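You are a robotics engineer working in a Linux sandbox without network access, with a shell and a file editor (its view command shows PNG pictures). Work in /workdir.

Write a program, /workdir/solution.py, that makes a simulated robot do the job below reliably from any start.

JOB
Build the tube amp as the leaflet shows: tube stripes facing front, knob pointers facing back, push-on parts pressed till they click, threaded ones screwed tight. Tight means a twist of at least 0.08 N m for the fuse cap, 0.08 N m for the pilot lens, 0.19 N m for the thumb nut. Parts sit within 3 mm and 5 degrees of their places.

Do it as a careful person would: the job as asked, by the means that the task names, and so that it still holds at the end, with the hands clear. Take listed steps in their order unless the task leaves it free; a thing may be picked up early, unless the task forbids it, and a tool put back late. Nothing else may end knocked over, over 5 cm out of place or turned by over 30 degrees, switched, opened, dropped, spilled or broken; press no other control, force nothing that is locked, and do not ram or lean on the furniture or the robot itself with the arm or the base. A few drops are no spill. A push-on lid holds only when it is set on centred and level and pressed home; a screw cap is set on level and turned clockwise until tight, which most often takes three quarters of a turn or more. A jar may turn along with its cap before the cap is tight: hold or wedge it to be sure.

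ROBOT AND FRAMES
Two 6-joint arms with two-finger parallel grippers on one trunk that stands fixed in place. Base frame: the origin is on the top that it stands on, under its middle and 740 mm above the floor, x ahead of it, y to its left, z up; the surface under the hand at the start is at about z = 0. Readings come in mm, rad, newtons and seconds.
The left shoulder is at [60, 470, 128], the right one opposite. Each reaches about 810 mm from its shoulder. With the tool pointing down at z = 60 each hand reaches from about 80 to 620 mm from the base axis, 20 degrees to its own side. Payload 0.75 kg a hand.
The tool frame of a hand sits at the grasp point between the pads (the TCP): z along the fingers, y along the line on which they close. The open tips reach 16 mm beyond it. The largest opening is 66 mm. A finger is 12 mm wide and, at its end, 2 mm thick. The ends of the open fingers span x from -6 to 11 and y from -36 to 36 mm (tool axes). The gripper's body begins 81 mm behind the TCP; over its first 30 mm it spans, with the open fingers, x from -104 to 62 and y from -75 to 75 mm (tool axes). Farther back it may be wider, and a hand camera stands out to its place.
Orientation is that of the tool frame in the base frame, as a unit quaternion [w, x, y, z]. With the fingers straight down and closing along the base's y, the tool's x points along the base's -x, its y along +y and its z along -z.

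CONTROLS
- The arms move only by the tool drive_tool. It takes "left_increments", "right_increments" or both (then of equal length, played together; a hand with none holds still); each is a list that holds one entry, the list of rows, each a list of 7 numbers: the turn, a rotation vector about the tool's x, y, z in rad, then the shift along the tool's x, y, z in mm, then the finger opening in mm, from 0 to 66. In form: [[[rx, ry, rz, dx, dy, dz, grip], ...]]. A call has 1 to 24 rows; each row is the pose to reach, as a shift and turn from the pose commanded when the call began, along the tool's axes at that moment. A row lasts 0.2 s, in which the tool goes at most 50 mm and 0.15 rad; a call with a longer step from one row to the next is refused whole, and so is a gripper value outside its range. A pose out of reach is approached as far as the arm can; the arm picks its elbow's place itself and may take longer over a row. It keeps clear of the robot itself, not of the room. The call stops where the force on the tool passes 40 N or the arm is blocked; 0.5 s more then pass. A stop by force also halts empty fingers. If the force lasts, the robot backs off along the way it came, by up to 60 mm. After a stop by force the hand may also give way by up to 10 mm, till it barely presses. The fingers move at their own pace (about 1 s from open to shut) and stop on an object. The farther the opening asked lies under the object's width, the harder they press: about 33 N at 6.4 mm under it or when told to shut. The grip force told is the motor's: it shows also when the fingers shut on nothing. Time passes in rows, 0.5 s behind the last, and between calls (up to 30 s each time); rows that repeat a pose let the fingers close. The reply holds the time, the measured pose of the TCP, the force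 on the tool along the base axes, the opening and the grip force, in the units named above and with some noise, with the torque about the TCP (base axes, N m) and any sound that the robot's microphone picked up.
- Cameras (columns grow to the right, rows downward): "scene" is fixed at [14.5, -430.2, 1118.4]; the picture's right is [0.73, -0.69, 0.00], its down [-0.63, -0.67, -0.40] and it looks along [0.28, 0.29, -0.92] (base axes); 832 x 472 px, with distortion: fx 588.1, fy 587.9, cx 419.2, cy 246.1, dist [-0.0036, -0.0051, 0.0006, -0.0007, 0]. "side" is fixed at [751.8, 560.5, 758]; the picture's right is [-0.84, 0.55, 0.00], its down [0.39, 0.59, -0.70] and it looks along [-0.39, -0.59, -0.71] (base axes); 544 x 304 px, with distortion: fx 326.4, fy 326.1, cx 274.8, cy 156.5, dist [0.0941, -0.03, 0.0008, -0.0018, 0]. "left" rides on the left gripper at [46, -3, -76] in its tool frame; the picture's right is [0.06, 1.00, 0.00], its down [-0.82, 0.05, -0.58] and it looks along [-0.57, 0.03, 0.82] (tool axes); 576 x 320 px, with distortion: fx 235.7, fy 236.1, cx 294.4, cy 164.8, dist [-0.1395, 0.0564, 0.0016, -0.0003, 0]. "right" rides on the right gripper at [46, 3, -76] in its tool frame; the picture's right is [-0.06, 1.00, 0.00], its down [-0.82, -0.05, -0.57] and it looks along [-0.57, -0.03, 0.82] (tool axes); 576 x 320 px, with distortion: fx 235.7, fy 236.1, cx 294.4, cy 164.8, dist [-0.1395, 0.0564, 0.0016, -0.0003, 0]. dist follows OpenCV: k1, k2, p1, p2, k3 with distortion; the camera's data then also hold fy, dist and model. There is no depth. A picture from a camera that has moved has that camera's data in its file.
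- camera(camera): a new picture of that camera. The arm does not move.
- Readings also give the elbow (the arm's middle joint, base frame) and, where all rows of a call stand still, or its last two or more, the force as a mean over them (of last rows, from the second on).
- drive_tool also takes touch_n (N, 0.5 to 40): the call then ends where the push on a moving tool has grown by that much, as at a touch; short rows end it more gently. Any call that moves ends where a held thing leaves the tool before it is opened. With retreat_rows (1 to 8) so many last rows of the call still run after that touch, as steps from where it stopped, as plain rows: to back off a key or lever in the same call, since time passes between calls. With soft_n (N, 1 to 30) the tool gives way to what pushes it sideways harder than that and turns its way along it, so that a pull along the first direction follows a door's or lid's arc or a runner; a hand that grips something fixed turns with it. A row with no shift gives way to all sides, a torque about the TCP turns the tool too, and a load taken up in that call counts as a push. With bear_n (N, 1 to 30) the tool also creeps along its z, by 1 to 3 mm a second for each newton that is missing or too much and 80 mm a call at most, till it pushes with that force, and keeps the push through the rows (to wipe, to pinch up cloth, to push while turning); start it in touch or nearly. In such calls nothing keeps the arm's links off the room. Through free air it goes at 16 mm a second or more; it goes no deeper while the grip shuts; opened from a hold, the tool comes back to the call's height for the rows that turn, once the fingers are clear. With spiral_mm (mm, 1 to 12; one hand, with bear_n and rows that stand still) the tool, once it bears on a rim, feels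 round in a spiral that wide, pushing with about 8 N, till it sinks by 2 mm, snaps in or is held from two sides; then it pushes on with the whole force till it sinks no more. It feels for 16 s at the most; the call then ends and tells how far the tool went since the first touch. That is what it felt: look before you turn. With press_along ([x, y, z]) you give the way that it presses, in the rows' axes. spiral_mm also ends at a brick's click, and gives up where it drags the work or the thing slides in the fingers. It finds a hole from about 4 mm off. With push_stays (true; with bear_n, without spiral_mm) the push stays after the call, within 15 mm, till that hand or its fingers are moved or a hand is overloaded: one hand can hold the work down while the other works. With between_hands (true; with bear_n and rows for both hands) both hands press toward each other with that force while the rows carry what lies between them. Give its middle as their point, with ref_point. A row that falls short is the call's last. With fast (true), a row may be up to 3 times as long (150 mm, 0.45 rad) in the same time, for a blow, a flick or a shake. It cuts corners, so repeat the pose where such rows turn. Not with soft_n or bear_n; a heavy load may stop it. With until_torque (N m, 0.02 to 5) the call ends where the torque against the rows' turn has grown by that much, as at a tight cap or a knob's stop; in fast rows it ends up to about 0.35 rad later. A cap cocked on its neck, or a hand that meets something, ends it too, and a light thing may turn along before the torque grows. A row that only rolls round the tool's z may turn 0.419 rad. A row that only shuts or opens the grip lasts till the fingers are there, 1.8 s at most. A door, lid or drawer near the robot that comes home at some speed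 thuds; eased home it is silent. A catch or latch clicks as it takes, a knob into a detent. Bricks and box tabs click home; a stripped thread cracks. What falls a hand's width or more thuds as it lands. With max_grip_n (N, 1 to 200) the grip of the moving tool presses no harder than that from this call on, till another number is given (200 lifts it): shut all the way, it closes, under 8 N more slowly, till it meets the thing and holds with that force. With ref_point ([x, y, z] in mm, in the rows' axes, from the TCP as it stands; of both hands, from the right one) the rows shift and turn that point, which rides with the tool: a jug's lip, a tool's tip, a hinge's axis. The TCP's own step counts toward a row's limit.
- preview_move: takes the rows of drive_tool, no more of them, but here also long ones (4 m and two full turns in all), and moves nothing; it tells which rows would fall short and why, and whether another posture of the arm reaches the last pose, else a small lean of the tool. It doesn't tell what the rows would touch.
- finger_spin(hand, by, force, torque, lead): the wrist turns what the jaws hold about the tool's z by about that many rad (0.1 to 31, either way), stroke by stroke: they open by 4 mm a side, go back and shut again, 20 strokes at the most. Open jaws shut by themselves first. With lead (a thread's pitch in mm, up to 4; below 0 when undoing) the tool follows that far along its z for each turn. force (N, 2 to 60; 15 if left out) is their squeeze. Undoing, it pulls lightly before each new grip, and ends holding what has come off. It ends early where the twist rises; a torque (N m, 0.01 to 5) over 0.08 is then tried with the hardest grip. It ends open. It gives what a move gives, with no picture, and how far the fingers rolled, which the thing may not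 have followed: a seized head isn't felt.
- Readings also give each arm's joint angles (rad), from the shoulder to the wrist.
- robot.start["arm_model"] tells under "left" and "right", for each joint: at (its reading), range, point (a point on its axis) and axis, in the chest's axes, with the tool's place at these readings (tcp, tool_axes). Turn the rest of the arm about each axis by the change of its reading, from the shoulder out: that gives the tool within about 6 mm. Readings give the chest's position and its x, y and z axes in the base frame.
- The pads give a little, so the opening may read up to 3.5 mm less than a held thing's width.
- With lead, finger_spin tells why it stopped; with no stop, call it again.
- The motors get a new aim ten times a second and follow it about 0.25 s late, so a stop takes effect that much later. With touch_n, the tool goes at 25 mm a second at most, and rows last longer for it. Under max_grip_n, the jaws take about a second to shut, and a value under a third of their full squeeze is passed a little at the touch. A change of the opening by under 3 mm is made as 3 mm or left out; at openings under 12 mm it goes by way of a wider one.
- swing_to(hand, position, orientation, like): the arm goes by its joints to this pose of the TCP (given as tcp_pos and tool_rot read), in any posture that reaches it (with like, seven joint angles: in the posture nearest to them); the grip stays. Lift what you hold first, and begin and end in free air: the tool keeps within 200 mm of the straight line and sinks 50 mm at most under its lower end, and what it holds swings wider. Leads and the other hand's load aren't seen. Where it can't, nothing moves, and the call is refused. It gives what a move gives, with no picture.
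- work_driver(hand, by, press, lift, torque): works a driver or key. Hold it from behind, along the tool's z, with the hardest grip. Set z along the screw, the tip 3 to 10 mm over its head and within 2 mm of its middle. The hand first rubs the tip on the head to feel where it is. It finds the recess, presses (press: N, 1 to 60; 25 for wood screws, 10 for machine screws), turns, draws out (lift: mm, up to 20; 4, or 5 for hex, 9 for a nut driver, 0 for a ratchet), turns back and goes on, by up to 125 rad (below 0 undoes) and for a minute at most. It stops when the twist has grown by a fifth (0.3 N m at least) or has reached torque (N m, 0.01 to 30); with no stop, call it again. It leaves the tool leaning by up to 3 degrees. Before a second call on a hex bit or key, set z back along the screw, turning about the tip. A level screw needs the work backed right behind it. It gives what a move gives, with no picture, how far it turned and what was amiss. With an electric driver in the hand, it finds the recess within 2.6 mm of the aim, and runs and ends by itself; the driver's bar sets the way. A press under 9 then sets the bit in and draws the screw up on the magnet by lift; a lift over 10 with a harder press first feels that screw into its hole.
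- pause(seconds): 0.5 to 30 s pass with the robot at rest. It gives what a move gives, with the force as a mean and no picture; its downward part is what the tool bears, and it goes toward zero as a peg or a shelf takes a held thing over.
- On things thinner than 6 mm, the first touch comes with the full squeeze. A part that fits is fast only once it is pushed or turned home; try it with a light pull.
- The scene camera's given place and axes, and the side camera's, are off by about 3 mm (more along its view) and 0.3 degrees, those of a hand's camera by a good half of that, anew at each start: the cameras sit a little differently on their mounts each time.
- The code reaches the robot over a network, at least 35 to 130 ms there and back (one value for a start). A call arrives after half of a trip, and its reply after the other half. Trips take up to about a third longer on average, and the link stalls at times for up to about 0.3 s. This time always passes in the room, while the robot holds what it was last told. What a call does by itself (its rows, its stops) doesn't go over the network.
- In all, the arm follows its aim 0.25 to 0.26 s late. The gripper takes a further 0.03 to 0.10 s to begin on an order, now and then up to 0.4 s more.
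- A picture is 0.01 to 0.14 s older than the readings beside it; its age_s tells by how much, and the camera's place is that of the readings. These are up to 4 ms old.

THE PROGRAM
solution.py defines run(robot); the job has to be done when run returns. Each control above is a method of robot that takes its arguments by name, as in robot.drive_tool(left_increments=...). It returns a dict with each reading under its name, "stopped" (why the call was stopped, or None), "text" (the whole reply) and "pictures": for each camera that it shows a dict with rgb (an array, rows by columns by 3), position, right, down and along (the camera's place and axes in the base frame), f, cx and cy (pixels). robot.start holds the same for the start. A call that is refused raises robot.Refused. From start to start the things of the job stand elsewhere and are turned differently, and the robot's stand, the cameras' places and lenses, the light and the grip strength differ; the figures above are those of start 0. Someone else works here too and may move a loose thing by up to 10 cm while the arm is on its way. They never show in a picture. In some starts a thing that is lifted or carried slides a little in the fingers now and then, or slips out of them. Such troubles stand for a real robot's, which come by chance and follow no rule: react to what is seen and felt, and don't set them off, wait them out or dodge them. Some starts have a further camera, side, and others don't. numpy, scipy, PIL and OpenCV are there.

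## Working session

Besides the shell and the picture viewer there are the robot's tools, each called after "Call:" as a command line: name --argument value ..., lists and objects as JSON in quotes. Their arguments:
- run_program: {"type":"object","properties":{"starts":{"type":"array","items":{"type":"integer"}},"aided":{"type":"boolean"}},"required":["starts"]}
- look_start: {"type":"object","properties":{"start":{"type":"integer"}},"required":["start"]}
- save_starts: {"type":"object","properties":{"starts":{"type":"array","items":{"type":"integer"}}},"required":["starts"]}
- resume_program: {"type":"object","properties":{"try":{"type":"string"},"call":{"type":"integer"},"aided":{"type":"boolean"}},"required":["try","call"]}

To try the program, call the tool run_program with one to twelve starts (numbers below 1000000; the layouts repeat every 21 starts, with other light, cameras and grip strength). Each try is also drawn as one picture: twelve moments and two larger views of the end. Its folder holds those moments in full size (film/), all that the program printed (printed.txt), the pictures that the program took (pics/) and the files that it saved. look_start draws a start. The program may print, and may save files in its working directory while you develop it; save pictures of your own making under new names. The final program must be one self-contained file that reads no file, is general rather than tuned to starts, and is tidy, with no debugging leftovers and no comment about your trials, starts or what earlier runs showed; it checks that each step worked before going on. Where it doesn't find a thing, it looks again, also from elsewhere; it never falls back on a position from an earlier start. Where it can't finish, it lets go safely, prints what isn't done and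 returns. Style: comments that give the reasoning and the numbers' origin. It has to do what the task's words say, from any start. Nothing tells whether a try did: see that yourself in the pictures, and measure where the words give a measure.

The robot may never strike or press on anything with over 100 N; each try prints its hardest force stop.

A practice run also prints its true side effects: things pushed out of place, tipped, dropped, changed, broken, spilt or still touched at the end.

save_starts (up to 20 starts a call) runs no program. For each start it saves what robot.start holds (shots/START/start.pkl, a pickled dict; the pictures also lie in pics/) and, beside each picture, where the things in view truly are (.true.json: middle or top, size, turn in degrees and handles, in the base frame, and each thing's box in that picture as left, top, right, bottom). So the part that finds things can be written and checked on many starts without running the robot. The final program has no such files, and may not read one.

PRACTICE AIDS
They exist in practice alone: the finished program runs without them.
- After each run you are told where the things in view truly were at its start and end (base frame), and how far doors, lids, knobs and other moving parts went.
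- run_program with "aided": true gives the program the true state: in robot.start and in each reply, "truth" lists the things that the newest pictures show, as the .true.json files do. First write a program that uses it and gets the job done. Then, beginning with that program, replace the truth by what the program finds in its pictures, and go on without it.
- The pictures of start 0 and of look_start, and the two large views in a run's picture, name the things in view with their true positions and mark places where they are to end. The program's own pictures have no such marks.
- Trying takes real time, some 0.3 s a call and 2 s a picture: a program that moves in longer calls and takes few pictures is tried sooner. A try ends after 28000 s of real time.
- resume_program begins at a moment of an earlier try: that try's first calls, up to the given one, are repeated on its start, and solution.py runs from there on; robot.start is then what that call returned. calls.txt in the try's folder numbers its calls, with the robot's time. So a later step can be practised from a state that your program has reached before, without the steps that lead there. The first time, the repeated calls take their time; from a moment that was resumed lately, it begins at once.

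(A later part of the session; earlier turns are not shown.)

```bash
cd /workdir && cat src/e_things.py
```

```text
# ------------------------------------------------------------------------------------------------
# Things: finding them in pictures and keeping track of them
# ------------------------------------------------------------------------------------------------

MODEL_ERROR = spread(0.3, 0.15)  # edges are never quite where a model has them
SIZE_ERROR = 0.015  # blur makes dark things look smaller and light ones larger, and so misleads on their distance
FAINT_MARK, CLEAR_MARK = 0.35, 0.6  # seen from in front a mark scores 0.65 to 0.8; seen from the side it scores less and misleads


def grid(xs, ys, step):
    """Rows and columns of points on the table."""
    return np.stack(np.meshgrid(np.arange(xs[0], xs[1] + 1e-6, step), np.arange(ys[0], ys[1] + 1e-6, step), [0.0]), -1)[:, :, 0]


class Thing:
    """Something rigid, with its pose and the covariance of that pose's twist."""

    def __init__(self, shape, body, frame=None, doubt=None):
        self.shape, self.body, self.frame, self.doubt = shape, body, frame, doubt

    def solids(self):
        return [] if self.frame is None else [solid.moved(self.frame) for solid in self.body]

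    def refine(self, view, solids, view_doubt=None):
        """A Kalman update from one picture. Gives the share of the thing's marks that were hit, or None if it isn't in view."""
        lever = carried(place_of(self.frame) - view.eye)
        outer = lever @ (view.doubt if view_doubt is None else view_doubt) @ lever.T + MODEL_ERROR
        sight = np.r_[0, 0, 0, place_of(self.frame) - view.eye]
        outer += np.outer(sight, sight) * SIZE_ERROR ** 2
        prior = 2 * (self.doubt + outer)
        found = fit(view, self.shape, self.frame, prior, solids)
        if found is not None and found.share >= 0.5:
            twist, noise = found.alone(self.frame, prior)
            gain = self.doubt @ inv(self.doubt + noise + outer)
            self.frame, self.doubt = nudged(self.frame, gain @ twist), (np.eye(6) - gain) @ self.doubt
        return found and found.share


class Stand(Thing):
    """The chassis, a board or the leaflet: it stands flat on the table and may slide when it is pushed."""

    def covers(self, points):
        """Whether these points lie over or under its body."""
        return self.solids()[0].distance(points * [1, 1, 0] + BOARD_TOP / 2 * Z) < 0

    def search(self, views, xs, ys, yaws=(0, 360)):
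        """Tries every place and turn within these bounds, then the best ones more finely."""
        def best(places, yaws, blur):
            results = []
            for yaw in yaws:
                scores = evidence(views, self.shape, pose(places) @ turn(Z, yaw), np.ones((len(views), len(places))), blur)
                results.append((scores.max(), yaw, places[scores.argmax()]))
            return sorted(results, key=lambda result: -result[0])

        rough, near = best(grid(xs, ys, 8).reshape(-1, 3), rad(np.arange(*yaws, 4)), 2.0), grid((-8, 8), (-8, 8), 2).reshape(-1, 3)
        score, yaw, place = max((best(place + near, yaw + rad(np.arange(-3, 3.1)), 1.0)[0] for _, yaw, place in rough[:8]),
                                key=lambda result: result[0])
        self.frame, self.doubt = pose(place) @ turn(Z, yaw), spread((0.02, 0.02, 1.5), (6, 6, 0.1))
        return score


@dataclass(eq=False)
class Kind:
    name: str
    count: int
    board: int  # on which of the two it is laid out
    core: float  # the height of a point deep in the part ...
    paint: str  # ... that shows this paint from every side
    sections: tuple  # its bulk as cylinders: z from, z to, radius
    rests: tuple  # the angles of its axis from the vertical at which it can lie
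    grips: tuple  # where along it the fingers may take it
    width: float  # between the fingers
    clutter: float = 0.96  # the most that rings, shadows and glints score as this part in close pictures
    twin: str = ""  # what it may be taken for from afar

    def __post_init__(self):
        self.shape = SHAPES[self.name]
        self.round = isinstance(self.shape, Turned)
        self.body = [cylinder(0, 0, (low, high), radius) for low, high, radius in self.sections] if self.round else [GUARD_BODY]
        self.height = self.sections[-1][1]
        self.marked = self.round and self.shape.mark is not None
        self.wobbly = self.sections[0][2] < 0.3 * self.core  # it doesn't stand safely on its stem
        self.size = max(self.core, self.height - self.core, self.sections[-1][2])
        # Spheres that fill it: rows of x, y, z and radius.
        if self.round:
            rows = []
            for low, high, radius in self.sections:
                small = min(radius, (high - low) / 2)
                around = np.unique((ring(0, 0, 0, radius - small, count=8)[:, :2]).round(3), axis=0)
                rows += [(*at, z, small) for z in np.linspace(low + small, high - small, int((high - low - 1) / small)) for at in around]
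            self.spheres = np.array(rows)
        else:
            self.spheres = np.array([(x, y, 4, 4) for x in np.linspace(-114, 114, 20) for y in (-19, 0, 19)])
        # The tool's poses on it, by grip and by spin about its axis. A grip is a place on the part, a lean of the
        # hand about the line on which the fingers close, and a depth between the fingers.
        places = [h * Z for h in self.grips] if self.round else [(x, 0, 4) for x in self.grips]
        ways = list(itertools.product(places, range(-150, 151, 15)))
        if self.round and self.height < 40:  # where a small part stands on its head, the tips must stay off the table
            ways += itertools.product([(self.height - 11) * Z], range(135, 226, 15))
        grips = np.array([pose(place) @ turn(Y, rad(lean)) @ HAND_DOWN @ shift(-PAD, 0, -depth) for place, lean in ways for depth in (5, 10)])
        self.opening, self.spins = self.width + 10, 36 if self.round else 2
        hand = hand_spheres(self.opening)
        grips = grips[clearance(self.body, apply(grips, hand[:, :3]), hand[:, 3]) > 2.5]
        self.grasps = self.spun(np.arange(self.spins)) @ grips[:, None]

    def spun(self, steps):
        return turn(Z, steps * 2 * np.pi / self.spins)

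    def flipped(self, frames):
        """These poses with the part's ends swapped."""
        return frames @ shift(z=self.height) @ turn(X, np.pi)

    def fits_among(self, solids, frames, slack):
        """Whether a part in these poses is clear of the solids."""
        return clearance(solids, apply(frames, self.spheres[:, :3]), self.spheres[:, 3]) > -slack

    def rest_height(self, pitch):
        """How high the core is when the part rests on a flat top at this angle."""
        return max((self.core - z) * np.cos(pitch) + radius * np.sin(pitch) for low, high, radius in self.sections for z in (low, high))


# In the order of the search: what is told apart most easily comes first and then stands in the way of mistakes.
ANY_WAY = (0, 60, 90, 120, 150, 180)
LEANING = (0, 70, 90, 110)  # a long part that has toppled may lean on a ring with either end
KINDS = {kind.name: kind for kind in (
    Kind("shield", 3, 0, 31, "red", ((0, 62, 14.8),), (0, 90, 180), (50, 40, 30), 28.6),
    Kind("capacitor", 2, 0, 38, "blue", ((0, 76, 13.6),), (0, 90, 180), (64, 52, 38), 27.2),
    Kind("thumb nut", 2, 1, 9, "brass", ((0, 4, 7), (4, 14, 12.8)), (0, 90, 180), (9, 11), 25.6),
    Kind("guard", 1, 1, 8, "grey", ((0, 8, 118),), (0,), (-50, -25, 0, 25, 50), 46),
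    Kind("rectifier", 1, 0, 56, "dark", ((0, 14, 9), (14, 34, 16), (34, 85, 14.4)), LEANING, (62, 52, 44), 28.8, twin="power tube"),
    Kind("power tube", 2, 0, 60, "dark", ((0, 14, 9), (14, 34, 16), (34, 93, 14.4)), LEANING, (70, 58, 44), 28.8, twin="rectifier"),
    Kind("small tube", 3, 0, 46, "grey", ((0, 7, 6), (7, 55, 10.5)), LEANING, (38, 30), 21),
    Kind("knob", 3, 1, 11, "grey", ((0, 18, 11.5),), (0, 95, 180), (9, 12), 21.4, clutter=1.2),
    Kind("pilot lens", 1, 1, 15, "green", ((0, 7, 6), (7, 18, 11.7), (18, 24.6, 5)), ANY_WAY, (12.5,), 23.4, 0.88, "fuse cap"),
    Kind("fuse cap", 1, 1, 28, "grey", ((0, 21.3, 3), (21.3, 35, 12.1)), ANY_WAY[1:], (28,), 24.2, twin="pilot lens"),
)}


class Part(Thing):
    def __init__(self, kind, frame):
        super().__init__(kind.shape, kind.body, frame, spread(4, 2))
        self.kind = kind
        self.sure = False  # whether close pictures have shown that it is of this kind ...
        self.checked = False  # ... and, since the last trouble, where it is
        self.hold = None  # its pose in the tool's frame while it is held
        self.seat = None  # where it has been set in on the chassis
        self.origin = None  # the seat or place that it was last taken from

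    @property
    def core(self):
        return place_of(self.frame) + self.kind.core * axis_of(self.frame)

    @property
    def oriented(self):
        """Whether its turn about its axis is known, as far as that matters."""
        return not self.kind.marked or isinstance(self.shape, Marked)

    @property
    def load(self):
        """Its spheres in the axes of the tool that holds it."""
        return np.c_[apply(self.hold, self.kind.spheres[:, :3]), self.kind.spheres[:, 3]]

    def refine(self, view, solids, view_doubt=None):
        """Only the mark tells how a round part is turned about its axis; without it the fit drifts round by degrees."""
        before, share = self.frame, super().refine(view, solids, view_doubt)
        if isinstance(self.shape, Marked) and not self.shape.shows(apply(inv(before), [view.eye])[0]):
            self.frame = self.frame @ turn(Z, -yaw_of(inv(before) @ self.frame))
        return share

    def taken_for(self, kind):
        """A part of another kind in its place."""
        return Part(kind, self.frame @ shift(z=self.kind.core - kind.core))

    def straighten(self):
        """What stands or lies nearly straight does so exactly: the table tells that better than the pictures."""
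        axis = axis_of(self.frame)
        for rest in (Z, -Z, unit(axis * [1, 1, 0])):
            if angle_between(axis, rest) < rad(4):
                self.frame = aligned(self.frame @ shift(z=self.kind.core), rest) @ shift(z=-self.kind.core)

    def move(self, frame):
        turned = np.kron(np.eye(2), frame[:3, :3] @ self.frame[:3, :3].T)
        self.frame, self.doubt = frame, turned @ self.doubt @ turned.T

    def loosen(self, degrees, mm, frame=None):
        """Allows for a turn and a shift that no picture has shown yet: about the core, or along the axes of a frame."""
        frame = pose(self.core) if frame is None else frame
        lever = carried(place_of(self.frame - frame)) @ np.kron(np.eye(2), frame[:3, :3])
        self.doubt = self.doubt + lever @ spread(degrees, mm) @ lever.T

    def find_mark(self, views, solids):
        """Turns the pose about the part's axis till the stripe or pointer meets the pictures'. Gives how well it does, up to 1."""
        shape = self.kind.shape
        frames = self.frame @ turn(Z, rad(np.arange(0, 360, 2)))
        total, count = 0, 0.3
        for view in views:
            uv, across = view.normals(shape.mark, inv(frames) @ view.frame)
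            seen = shape.facing_mark(apply(inv(frames), [view.eye])[:, 0]) > 0.3
            seen &= view.sees(apply(frames, shape.mark[:, :3]), solids).all(1)
            # Both of its edges must be there, for one alone may be a highlight's.
            total += seen * view.agreement(view.slopes(0.8), uv, across, shape.mark[:, 6]).reshape(len(frames), 2, -1).mean(2).min(1)
            count += seen
        best = np.argmax(total / count)
        if (total / count)[best] > FAINT_MARK:
            self.frame, self.shape = frames[best], Marked(shape)
            self.doubt[:3, :3] += np.outer(axis_of(self.frame), axis_of(self.frame)) * rad(3) ** 2
        return (total / count)[best]

    def match(self, views, solids):
        """Fits the part and its mark to close views. Gives the share of its edges that are hit, and how clearly the mark shows."""
        self.shape = self.kind.shape
        share = np.median([self.refine(view, solids) or 0 for view in views])
        mark = self.find_mark(views, solids) if self.kind.marked else 1
        if isinstance(self.shape, Marked):
            for view in views:
                self.refine(view, solids)
        return share, mark


@dataclass(eq=False)
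class Seat:
    """Where a part is to go: a socket of the chassis, a ring of a board, or just a place on the table."""
    kind: Kind
    stand: Stand
    spot: np.ndarray  # the part's pose in the stand's frame once it is home
    rims: tuple = ()  # how high above home it is where it has to get past an edge, from the top down
    play: float = 0.0  # how high it stays till it is pressed or screwed home
    threaded: bool = False
    part: Part = None
    fast: bool = False

    @property
    def depth(self):
        return max(self.rims, default=0)

    @property
    def sleeve(self):
        """Whether the part goes over another one, as a shield does over its tube."""
        return len(self.rims) > 1

    @property
    def filled(self):
        return self.part is not None and self.part.seat is self

    @property
    def frame(self):
        return self.spot if self.stand is None else self.stand.frame @ self.spot

    def holds(self, frames):
        """Whether a part in these poses stands in it, if only loosely or on its head."""
        frames = np.where(frames[..., 2:3, 2:3] > 0, frames, self.kind.flipped(frames))
        x, y, z = np.moveaxis(place_of(inv(self.frame) @ frames), -1, 0)
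        return (np.hypot(x, y) < 6) & (z > -6) & (z < self.depth + 4) & (axis_of(frames)[..., 2] > 0.85)


def chassis_seats(chassis):
    """The leaflet's steps 2 to 9, in its order. Heights are those of the part's lower end: at home, and at each edge that it must get past."""
    rows = [("fuse cap", [FUSE_AT], 57.7, [FUSE_TOP], 4, True),
            ("pilot lens", [LENS_AT], 59, [LENS_TOP], 4, True),
            ("knob", KNOBS_AT, 59, [SHAFT_TOP], 1, False),
            ("small tube", SMALL_AT, 58.5, [SMALL_TOP], 1, False),
            ("shield", SMALL_AT, 56, [110, SMALL_TOP], 2, False),
            ("capacitor", CLAMPS_AT, 56, [CLAMP_TOP], 1, False),
            ("power tube", OCTALS_AT[:2], 57, [OCTAL_TOP], 1, False),
            ("rectifier", OCTALS_AT[2:], 57, [OCTAL_TOP], 1, False),
            ("guard", [(0, 0)], POST_TOP, [STUD_TOP], 0, False),
            ("thumb nut", POSTS_AT, 168, [STUD_TOP], 4, True)]
    return [Seat(KINDS[name], chassis, shift(*at, home), tuple(np.subtract(rims, home)), play, threaded)
            for name, places, home, rims, play, threaded in rows for at in places]


def evidence(views, shape, frames, weights, blur):
    """The likeness over all views. A view counts by its weight; what few views show counts less."""
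    total, count = np.zeros(len(frames)), np.full(len(frames), 0.3)
    for view, weight in zip(views, weights):
        seen = np.flatnonzero(weight > 0)
        for start in range(0, len(seen), 1000):  # in batches, which keeps the memory small
            some = seen[start:start + 1000]
            score, share = likeness(view, shape, frames[some], blur)
            total[some] += weight[some] * share * score
            count[some] += weight[some] * share
    return total / count


def view_weights(views, points, solids):
    """How much each view tells about each point: nothing if it is hidden or far, and less from beyond 300 mm."""
    big, weights = [solid for solid in solids if solid.half.min() > 12], []
    for view in views:
        weight = np.minimum(300 / norm(points - view.eye, axis=-1), 1) ** 2
        weight[weight < 0.45] = 0
        weight[weight > 0] *= view.sees(points[weight > 0], big)
        weights.append(weight)
    return np.array(weights)


def promising(kind, views, cores, weights):
    """How promising each place for a core is: all views should show its paint there, among edges of every direction."""
    total = 0
    for view, weight in zip(views, weights):
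        slopes, scale = view.slopes(1.3).astype(np.float32), min(0.5 * kind.size, 12) * view.focal[0] / 300
        xx, xy, yy = (cv2.GaussianBlur(slopes[..., i] * slopes[..., j], (0, 0), scale) for i, j in ((0, 0), (0, 1), (1, 1)))
        corner = np.sqrt(np.maximum(xx + yy - (kind.size < 30) * np.hypot(xx - yy, 2 * xy), 0))  # a long part's edges are parallel
        painted = cv2.GaussianBlur((view.paints >> PAINTS.index(kind.paint) & 1).astype(np.float32), (0, 0), 2)
        total = total + weight * view.lookup(corner * (0.15 + painted ** 2), view.project(cores))
    return total / (weights.sum(0) + 0.5)


def seek(kind, views, places, weights, solids, sockets, guesses, random):
    """Seeks parts of a kind that rest on a grid of places or near one of the guessed poses. They are clear of the solids,
    or stand in one of the sockets. The weights are those of view_weights for the places. Gives scores and poses, the best first."""
    to_origin, tries = shift(z=-kind.core), int(20000 / kind.size)  # a larger part is tried in more turns, so at fewer places
    heights = np.array([kind.rest_height(pitch) for pitch in rad(kind.rests)])
    starts = [(frame @ inv(to_origin), view_weights(views, apply(frame, [kind.core * Z]), solids)[:, 0]) for frame in guesses]
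    for pitch, height, promise in zip(rad(kind.rests), heights, promising(kind, views, places + heights[:, None, None, None] * Z, weights[:, None])):
        cores = places + height * Z
        promise[promise > 0] *= clearance(solids, cores[promise > 0][:, None], 0) > 3
        if promise.size > tries:  # one bold thing must not take them all
            promise *= promise >= 0.6 * cv2.dilate(promise, np.ones((9, 9)))
        best = np.unravel_index(np.argsort(-promise, None)[:min(tries, np.count_nonzero(promise))], promise.shape)
        turns = 1 if kind.round and np.sin(pitch) < 0.01 else int(kind.size)
        frames = (pose(cores[best][:, None]) @ turn(Z, np.arange(turns) * 2 * np.pi / turns) @ turn(Y, pitch)).reshape(-1, 4, 4)
        tried = np.repeat(weights[:, best[0], best[1]], turns, 1)
        scores = evidence(views, kind.shape, frames @ to_origin, tried, 2.0)
        left = kind.fits_among(solids, frames @ to_origin, 6 if kind.round else 30)
        for _ in range(4 + 3 * kind.count):
            if left.any():
                i = np.flatnonzero(left)[scores[left].argmax()]
                starts.append((frames[i], tried[:, i]))
                left &= (norm(place_of(frames) - place_of(frames[i]), axis=1) > 12) | (axis_of(frames) @ axis_of(frames[i]) < 0.7)
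    if not starts:
        return []

    # Each start climbs by random steps that get smaller.
    frames, weights = (np.array(column) for column in zip(*starts))
    for step, blur in zip(np.geomspace(2.2, 0.4, 10), (2.0,) * 3 + (1.3,) * 4 + (1.0,) * 3):
        twists = random.normal(0, step * np.r_[np.array([0.7, 0.7, 1]) / kind.size, 1, 1, 0.7], (len(frames), 40, 6))
        # Along its length a long part looks much the same, the guard even from stripe to stripe.
        twists[:, 20:, 3:] += frames[:, None, :3, 2 * kind.round] * random.normal(0, step * kind.size / 12, (len(frames), 20, 1))
        twists[:, 0] = 0
        tried = nudged(frames[:, None], twists)
        scores = evidence(views, kind.shape, tried.reshape(-1, 4, 4) @ to_origin, np.repeat(weights.T, 40, 1), blur).reshape(-1, 40)
        scores -= ~np.any([kind.fits_among(solids, tried @ to_origin, 4)] + [seat.holds(tried @ to_origin) for seat in sockets], 0)
        frames, scores = tried[np.arange(len(frames)), scores.argmax(1)], scores.max(1)
    return [(scores[i], frames[i] @ to_origin) for i in np.argsort(-scores)]
```

```bash
cd /workdir && cat src/c_view.py; cat t148.py; cat rp.py; ls tries | tail -30
```

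```text
# ------------------------------------------------------------------------------------------------
# Pictures, and fitting the edges of a model to them
# ------------------------------------------------------------------------------------------------

PAINTS = ("red", "blue", "green", "orange", "brass", "grey", "dark", "glint", "mirror", "dull", "bare")


def paint_maps(rgb):
    """Which of the paints each pixel may be, a bit for each. Ratios of colours don't change with the light: the grey table has
    about 0.1 for log red/green and -0.13 for log blue/green in every camera, the boards' wood 0.33 and -0.43."""
    red, green, blue = np.moveaxis(cv2.GaussianBlur(np.log(rgb + 12), (0, 0), 0.8), -1, 0)
    warm, cold = red - green, blue - green
    grey, dark = (warm < 0.45) & (np.abs(cold + 0.1) < 0.21), (warm < 0.6) & (cold < 0.1) & (green < np.log(65))
    glint = cv2.dilate(np.abs(cv2.Laplacian(blue, -1)), np.ones((3, 3))) > 0.1
    # Bare metal mirrors the table, a board or a lamp. A blue end in the shade has lost its colour and is just dull.
    mirror = (cold < -0.03) & (green > np.log(27)) | (green > np.log(200))
    dome = (warm < -0.15) & (cold < -0.2)
    masks = [warm > 0.7, cold > 0.2, dome, (warm > 0.48) & (cold < -0.3),
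             (np.abs(warm - 0.27) < 0.37) & (cold < -0.6), grey, dark, glint, mirror, ~mirror, ~dome]
    return sum(mask.astype(np.int16) << bit for bit, mask in enumerate(masks))


def ring(x, y, z, radius, polarity=0, count=28):
    """Edge points of a level circle. An edge point is a row of position, tangent and polarity:
    +1 where the picture gets lighter outward, -1 where darker, 0 where that depends on the light."""
    a = np.linspace(0, 2 * np.pi, count, endpoint=False)
    c, s, zero = np.cos(a), np.sin(a), np.zeros(count)
    return np.c_[x + radius * c, y + radius * s, z + zero, -s, c, zero, polarity + zero]


def line(start, end, polarity=0, count=25):
    """Edge points of a straight line; "outward" is to its right, seen from above."""
    tangent = unit(np.subtract(end, start, dtype=float))
    return np.c_[np.linspace(start, end, count), np.tile(tangent, (count, 1)), np.full(count, polarity)]


def moved_edges(frame, edges):
    return np.c_[apply(frame, edges[:, :3]), edges[:, 3:6] @ frame[:3, :3].T, edges[:, 6]]


def camera_pose(picture):
    axes = np.array([picture["right"], picture["down"], picture["along"]], float).T
    return pose(picture["position"], rotation(rotation_vector(axes)))


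class View:
    """A picture with its lens and the camera's pose in the world."""

    def __init__(self, picture):
        self.frame = camera_pose(picture)
        self.joints, self.tracked = None, False  # for a hand's camera: its arm's posture, and whether it made out the chassis
        rgb = np.asarray(picture["rgb"], np.float32)
        self.height, self.width = rgb.shape[:2]
        self.focal = np.array([picture["f"], picture.get("fy", picture["f"])], float)
        self.centre = np.array([picture["cx"], picture["cy"]], float)
        self.dist = np.array(picture.get("dist", np.zeros(5)), float)
        self.blocked = np.zeros(rgb.shape[:2], bool)
        # In logarithms an edge is as strong in the shade as in the light; the 25 keeps the grain of black down.
        self.log, self.paints = cv2.GaussianBlur(np.log(rgb + 25), (0, 0), 0.7), paint_maps(rgb)
        self.doubt = spread(0.3, 3)  # of the camera's pose
        self.known_slopes = {}

    @property
    def eye(self):
        return place_of(self.frame)

    def pixels(self, local):
        """Pixels of points given in the camera's axes; far outside the picture if they can't be seen."""
        depth = np.maximum(local[..., 2], 1e-3)
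        x, y = local[..., 0] / depth, local[..., 1] / depth
        k1, k2, p1, p2, k3 = self.dist
        r2 = np.minimum(x * x + y * y, 4.0)  # the lens polynomial holds only within the picture
        gain = 1 + r2 * (k1 + r2 * (k2 + r2 * k3))
        bent = np.stack([x * gain + 2 * p1 * x * y + p2 * (r2 + 2 * x * x),
                         y * gain + 2 * p2 * x * y + p1 * (r2 + 2 * y * y)], -1)
        return np.clip(bent * self.focal + self.centre, -5000, 5000)

    def project(self, points, frame=None):
        frame = self.frame if frame is None else frame
        return self.pixels((points - frame[..., None, :3, 3]) @ frame[..., :3, :3])

    def lookup(self, image, uv):
        """The image's values at the nearest pixels."""
        return image[np.clip(np.rint(uv[..., 1]), 0, self.height - 1).astype(int),
                     np.clip(np.rint(uv[..., 0]), 0, self.width - 1).astype(int)]

    def shows(self, uv):
        """Whether these pixels are in the picture and not covered by the hand's own fingers."""
        inside = (uv > 2).all(-1) & (uv[..., 0] < self.width - 3) & (uv[..., 1] < self.height - 3)
        return inside & ~self.lookup(self.blocked, uv)

    def sees(self, points, solids=(), grow=0.0):
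        seen = self.shows(self.project(points))
        for solid in solids:
            seen[seen] = ~solid.hides(points[seen], self.eye, grow)
        return seen

    def block_fingers(self, tool_in_camera, opening):
        """Masks the fingers, with three pixels to spare for the camera's mounting error."""
        mask = np.zeros(self.blocked.shape, np.uint8)
        for side in (-1, 1):
            rings = np.array([[(x, side * (opening / 2 + y), z) for x in (x0, x1) for y in (inner, outer)]
                              for z, x0, x1, inner, outer in FINGER])
            steps = np.linspace(rings[:-1], rings[1:], 5, axis=1).reshape(-1, 4, 3)
            for corners in np.concatenate([steps[:-1], steps[1:]], 1):
                local = apply(tool_in_camera, corners)
                if local[:, 2].min() > 5:
                    cv2.fillConvexPoly(mask, cv2.convexHull(np.rint(self.pixels(local)).astype(np.int32)), 1)
        self.blocked = cv2.dilate(mask, np.ones((7, 7), np.uint8)) > 0

    def normals(self, edges, frame=None):
        """Pixels of the edge points and the picture's directions across the edges."""
        uv = self.project(edges[..., :3], frame)
        along = unit(self.project(edges[..., :3] + 0.2 * edges[..., 3:6], frame) - uv)
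        return uv, np.stack([-along[..., 1], along[..., 0]], -1)

    def slopes(self, blur):
        """The direction of the strongest change of colour at each pixel, at full length only for clear edges."""
        if blur not in self.known_slopes:
            smooth = cv2.GaussianBlur(self.log, (0, 0), blur)
            both = np.stack([cv2.Sobel(smooth, -1, 1, 0), cv2.Sobel(smooth, -1, 0, 1)], -1) / 8
            channel = (both ** 2).sum(-1).argmax(-1)
            best = np.take_along_axis(both, channel[..., None, None], 2)[:, :, 0]
            best /= norm(best, axis=-1, keepdims=True) + 0.02
            best[self.blocked] = best[[0, -1]] = best[:, [0, -1]] = 0
            self.known_slopes[blur] = best.astype(np.float16)  # dozens of views are kept at a time
        return self.known_slopes[blur]

    def agreement(self, slopes, uv, across, polarity):
        """About 1 for an edge point on a picture's edge of its direction, about 0 anywhere else."""
        slope = self.lookup(slopes, uv).astype(float)
        crossing = (slope * across).sum(-1)
        return np.where(polarity == 0, 2.75 * np.abs(crossing) - 1.75 * norm(slope, axis=-1), crossing * polarity)

    def find_edges(self, edges, reach):
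        """Seeks each edge point across its edge, preferring near ones. Gives which were found, where, and the normals."""
        uv, across = self.normals(edges)
        steps = np.arange(-reach - 1, reach + 1.01, 0.5)
        grid = (uv[:, None] + steps[:, None] * across[:, None]).astype(np.float32)
        profile = cv2.remap(self.log, grid[..., 0], grid[..., 1], cv2.INTER_CUBIC, borderMode=cv2.BORDER_REPLICATE)
        change = profile[:, 2:] - profile[:, :-2]
        strength = norm(change, axis=2) * (change.sum(2) * edges[:, 6:7] >= 0)
        before, here, after, steps = strength[:, :-2], strength[:, 1:-1], strength[:, 2:], steps[2:-2]
        score = np.where((here > before) & (here >= after), np.minimum(here, 0.25), 0) * np.exp(-0.85 * (steps / reach) ** 2)
        best = np.arange(len(edges)), score.argmax(1)
        fraction = 0.25 * (before[best] - after[best]) / np.minimum(before[best] - 2 * here[best] + after[best], -1e-6)
        found = score[best] > 0.035
        return found, (uv + (steps[best[1]] + fraction)[:, None] * across)[found], across[found]

    def find_dots(self, points, reach):
        """Seeks small dark dots. Gives which were found, and where."""
        grey = cv2.transform(self.log, np.full((1, 3), 1 / 3))
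        darkness = cv2.GaussianBlur(grey, (0, 0), 2.2) - cv2.GaussianBlur(grey, (0, 0), 0.6)
        steps = np.arange(-reach, reach + 0.01, 0.25)
        offsets = np.stack(np.meshgrid(steps, steps), -1).reshape(-1, 2)
        grid = (self.project(points)[:, None] + offsets).astype(np.float32)
        values = cv2.remap(darkness, grid[..., 0], grid[..., 1], cv2.INTER_CUBIC)
        best = values.argmax(1)
        found = (np.abs(offsets[best]).max(1) < reach) & (values.max(1) > 0.025)
        return found, grid[np.arange(len(points)), best][found]


def likeness(view, shape, frames, blur):
    """For each of a stack of poses: how well the shape's edges and paints agree with the picture, from 0
    to about 1, and what share of it is in the picture."""
    frames, edges, spots = shape.sketches(frames, view.eye)
    cameras = inv(frames) @ view.frame
    uv, across = view.normals(edges, cameras)
    shown = view.shows(uv)
    score = (view.agreement(view.slopes(blur), uv, across, edges[..., 6]) * shown).sum(-1) / (shown.sum(-1) + 1)
    if spots is not None:
        uv, paint = view.project(spots[..., :3], cameras), spots[..., 3].astype(int)
        counted = view.shows(uv) & (paint >= 0)
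        right = (view.lookup(view.paints, uv) >> paint) % 2 == 1
        # Bare metal may have any colour but the dome's: that proves nothing where it holds, and much where it doesn't.
        bare = counted & (paint == PAINTS.index("bare"))
        share = ((right & counted & ~bare).sum(-1) + 0.7) / ((counted & ~bare).sum(-1) + 1)
        score = (0.15 + 0.85 * score) * (0.25 + 0.75 * share) * 0.8 ** (bare & ~right).sum(-1)
    return score, shown.mean(-1)


def robust_step(residuals, size, prior_offset, prior_weight, scale, noise=1.0):
    """One Gauss-Newton step for `size` unknowns with a prior, in which far-off residuals count little.
    residuals(step) gives pixels for a stack of steps. Returns the step and the information in the residuals."""
    table = residuals(np.vstack([np.zeros(size), 1e-4 * np.eye(size)]))
    slope = (table[0] - table[1:]).T / 1e-4
    weight = 1 / (1 + (table[0] / scale) ** 2) / noise ** 2
    information = slope.T @ (slope * weight[:, None])
    return np.linalg.solve(information + prior_weight,
                           slope.T @ (weight * table[0]) - prior_weight @ prior_offset), information


@dataclass
class Fit:
    frame: np.ndarray
    information: np.ndarray  # what the picture alone tells on the frame's twist
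    hits: int  # marks that lie on the picture's own
    share: float

    def alone(self, prior, covariance):
        """Takes the prior out of the fit again. Gives the twist that the picture alone speaks for, and its covariance."""
        noise = inv(self.information + 1e-3 * inv(covariance))
        return noise @ (self.information + inv(covariance)) @ twist_between(prior, self.frame), noise


def fit(view, shape, prior, covariance, solids=()):
    """Moves a shape from its prior pose till its edges and dots meet the picture's. None if too little of it is in view."""
    def visible(frame):
        edges, dots = shape.marks(apply(inv(frame), [view.eye])[0])
        places = apply(frame, dots)
        near = norm(places - view.eye, axis=1) < 1.25 * view.focal[0]  # farther dots are under 2 px
        return edges[view.sees(apply(frame, edges[:, :3]), solids)], dots[near & view.sees(places, solids)]

    def cameras(frame, twists):
        return inv(nudged(frame, twists)) @ view.frame

    weight, (edges, dots) = inv(covariance), visible(prior)
    if len(edges) < 20:
        return None

    # The less is known, the more poses are drawn from the prior; each is also slid across the picture.
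    some = edges[::1 + len(edges) // 200]
    draws = np.random.default_rng(0).multivariate_normal(np.zeros(6), covariance, 300)
    blur = np.median(np.std(view.project(some[:, :3], cameras(prior, draws[:30])), axis=0).max(-1))
    draws = np.vstack([np.zeros(6), draws[:int(np.clip(blur ** 2, 0, 300))]])
    reach = int(np.clip(2 * blur, 4, 12)) // 2 * 2
    slides, starts = np.mgrid[-reach:reach + 1:2, -reach:reach + 1:2].reshape(2, -1).T, []
    for draw, uv, across in zip(draws, *view.normals(some, cameras(prior, draws))):
        score = view.agreement(view.slopes(1.3), uv + slides[:, None], across, some[:, 6]).mean(-1)
        starts.append((score.max(), nudged(prior, draw), uv + slides[score.argmax()]))

    fits = []
    for _, frame, wanted in sorted(starts, key=lambda start: -start[0])[:4]:
        step, _ = robust_step(lambda d: (wanted - view.project(some[:, :3], cameras(frame, d))).reshape(len(d), -1),
                              6, twist_between(prior, frame), weight, 1e3)
        frame = nudged(frame, step)
        for reach in (4, 3, 2, 2):
            edges, dots = visible(frame)
            if len(edges) < 20:
                break
            on_edge, edge_uv, across = view.find_edges(moved_edges(frame, edges), reach)
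            on_dot, dot_uv = view.find_dots(apply(frame, dots), min(reach, 3)) if len(dots) else ([], np.zeros((0, 2)))

            def residuals(d):
                frames = cameras(frame, d)
                return np.hstack([((edge_uv - view.project(edges[on_edge, :3], frames)) * across).sum(-1),
                                  1.5 * (dot_uv - view.project(dots[on_dot], frames)).reshape(len(d), -1)])
            for _ in range(3):
                step, information = robust_step(residuals, 6, twist_between(prior, frame), weight, 0.3 * reach)
                frame = nudged(frame, step)
        else:
            hits = int((np.abs(residuals(np.zeros((1, 6)))) < 0.8).sum())
            fits.append(Fit(frame, information, hits, hits / (len(edges) + 2 * len(dots))))
    return max(fits, key=lambda found: found.hits, default=None)


import sys,importlib.util,resource,time
spec=importlib.util.spec_from_file_location('core',sys.argv[1]);m=importlib.util.module_from_spec(spec);sys.modules['core']=m;spec.loader.exec_module(m)
from rp import *
mb=lambda:resource.getrusage(0).ru_maxrss//1024
c,fs=begin('053_start256');a=mb()
V=[look(c,f) for f in fs if f[0]<130 and f[1]!='scene']
for v in V: c.arms[v.side=='right'].locate(v)
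c.leaflet.search([v for v in V if v.eye[1]<-150],(460,580),(-480,-340),(-16,17));b=mb()
t=time.time();c.find_parts(KINDS.values(),V,FIELD_X,FIELD_Y)
print(sys.argv[1],'peak MB',a,b,mb(),'s',round(time.time()-t),'sum',round(sum(p.core.sum() for p in c.parts),3),len(c.parts))
"""replay of a clean run's pictures: cell with calibrated arms, views by call"""
import cv2,json,glob,pickle,sys,numpy as np
from core import *
np.set_printoptions(precision=2,suppress=True,linewidth=200)
def load(f):
    j=json.load(open(f.replace('.png','.json')));j['rgb']=cv2.imread(f)[...,::-1];return j
class R:
    Refused=KeyError
    def __init__(s,n): s.start=pickle.load(open(f'shots/{n}/start.pkl','rb'))
    def camera(s,camera): return dict(text='',pictures={camera:s.next})
def begin(run):
    r=R(int(run.split('start')[1]));c=Cell(r)
    fs=sorted([(int(f.split('/')[-1].split('_')[0]),f.split('_')[-1][:-4],f) for f in glob.glob(f'runs/{run}/pics/*.png')]);fs=[f for f in fs if f[0]]
    scene=[View(load(fs[0][2]))]
    c.chassis.search(scene,(180,480),(-200,120));c.chassis.doubt=np.zeros((6,6))
    c.boards[0].search(scene,(240,440),(140,360));c.boards[1].search(scene,(240,440),(-480,-280))
    return c,fs[1:]
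def look(c,f):
    c.robot.next=load(f[2]);v=c.look(c.arms[f[1]=='right']);v.n=f[0];v.side=f[1];v.file=f[2];return v
def times(run): return {int(l.split()[0]):float(l.split()[1]) for l in open(f'runs/{run}/calls.txt')}ls: cannot access 'tries': No such file or directory
```

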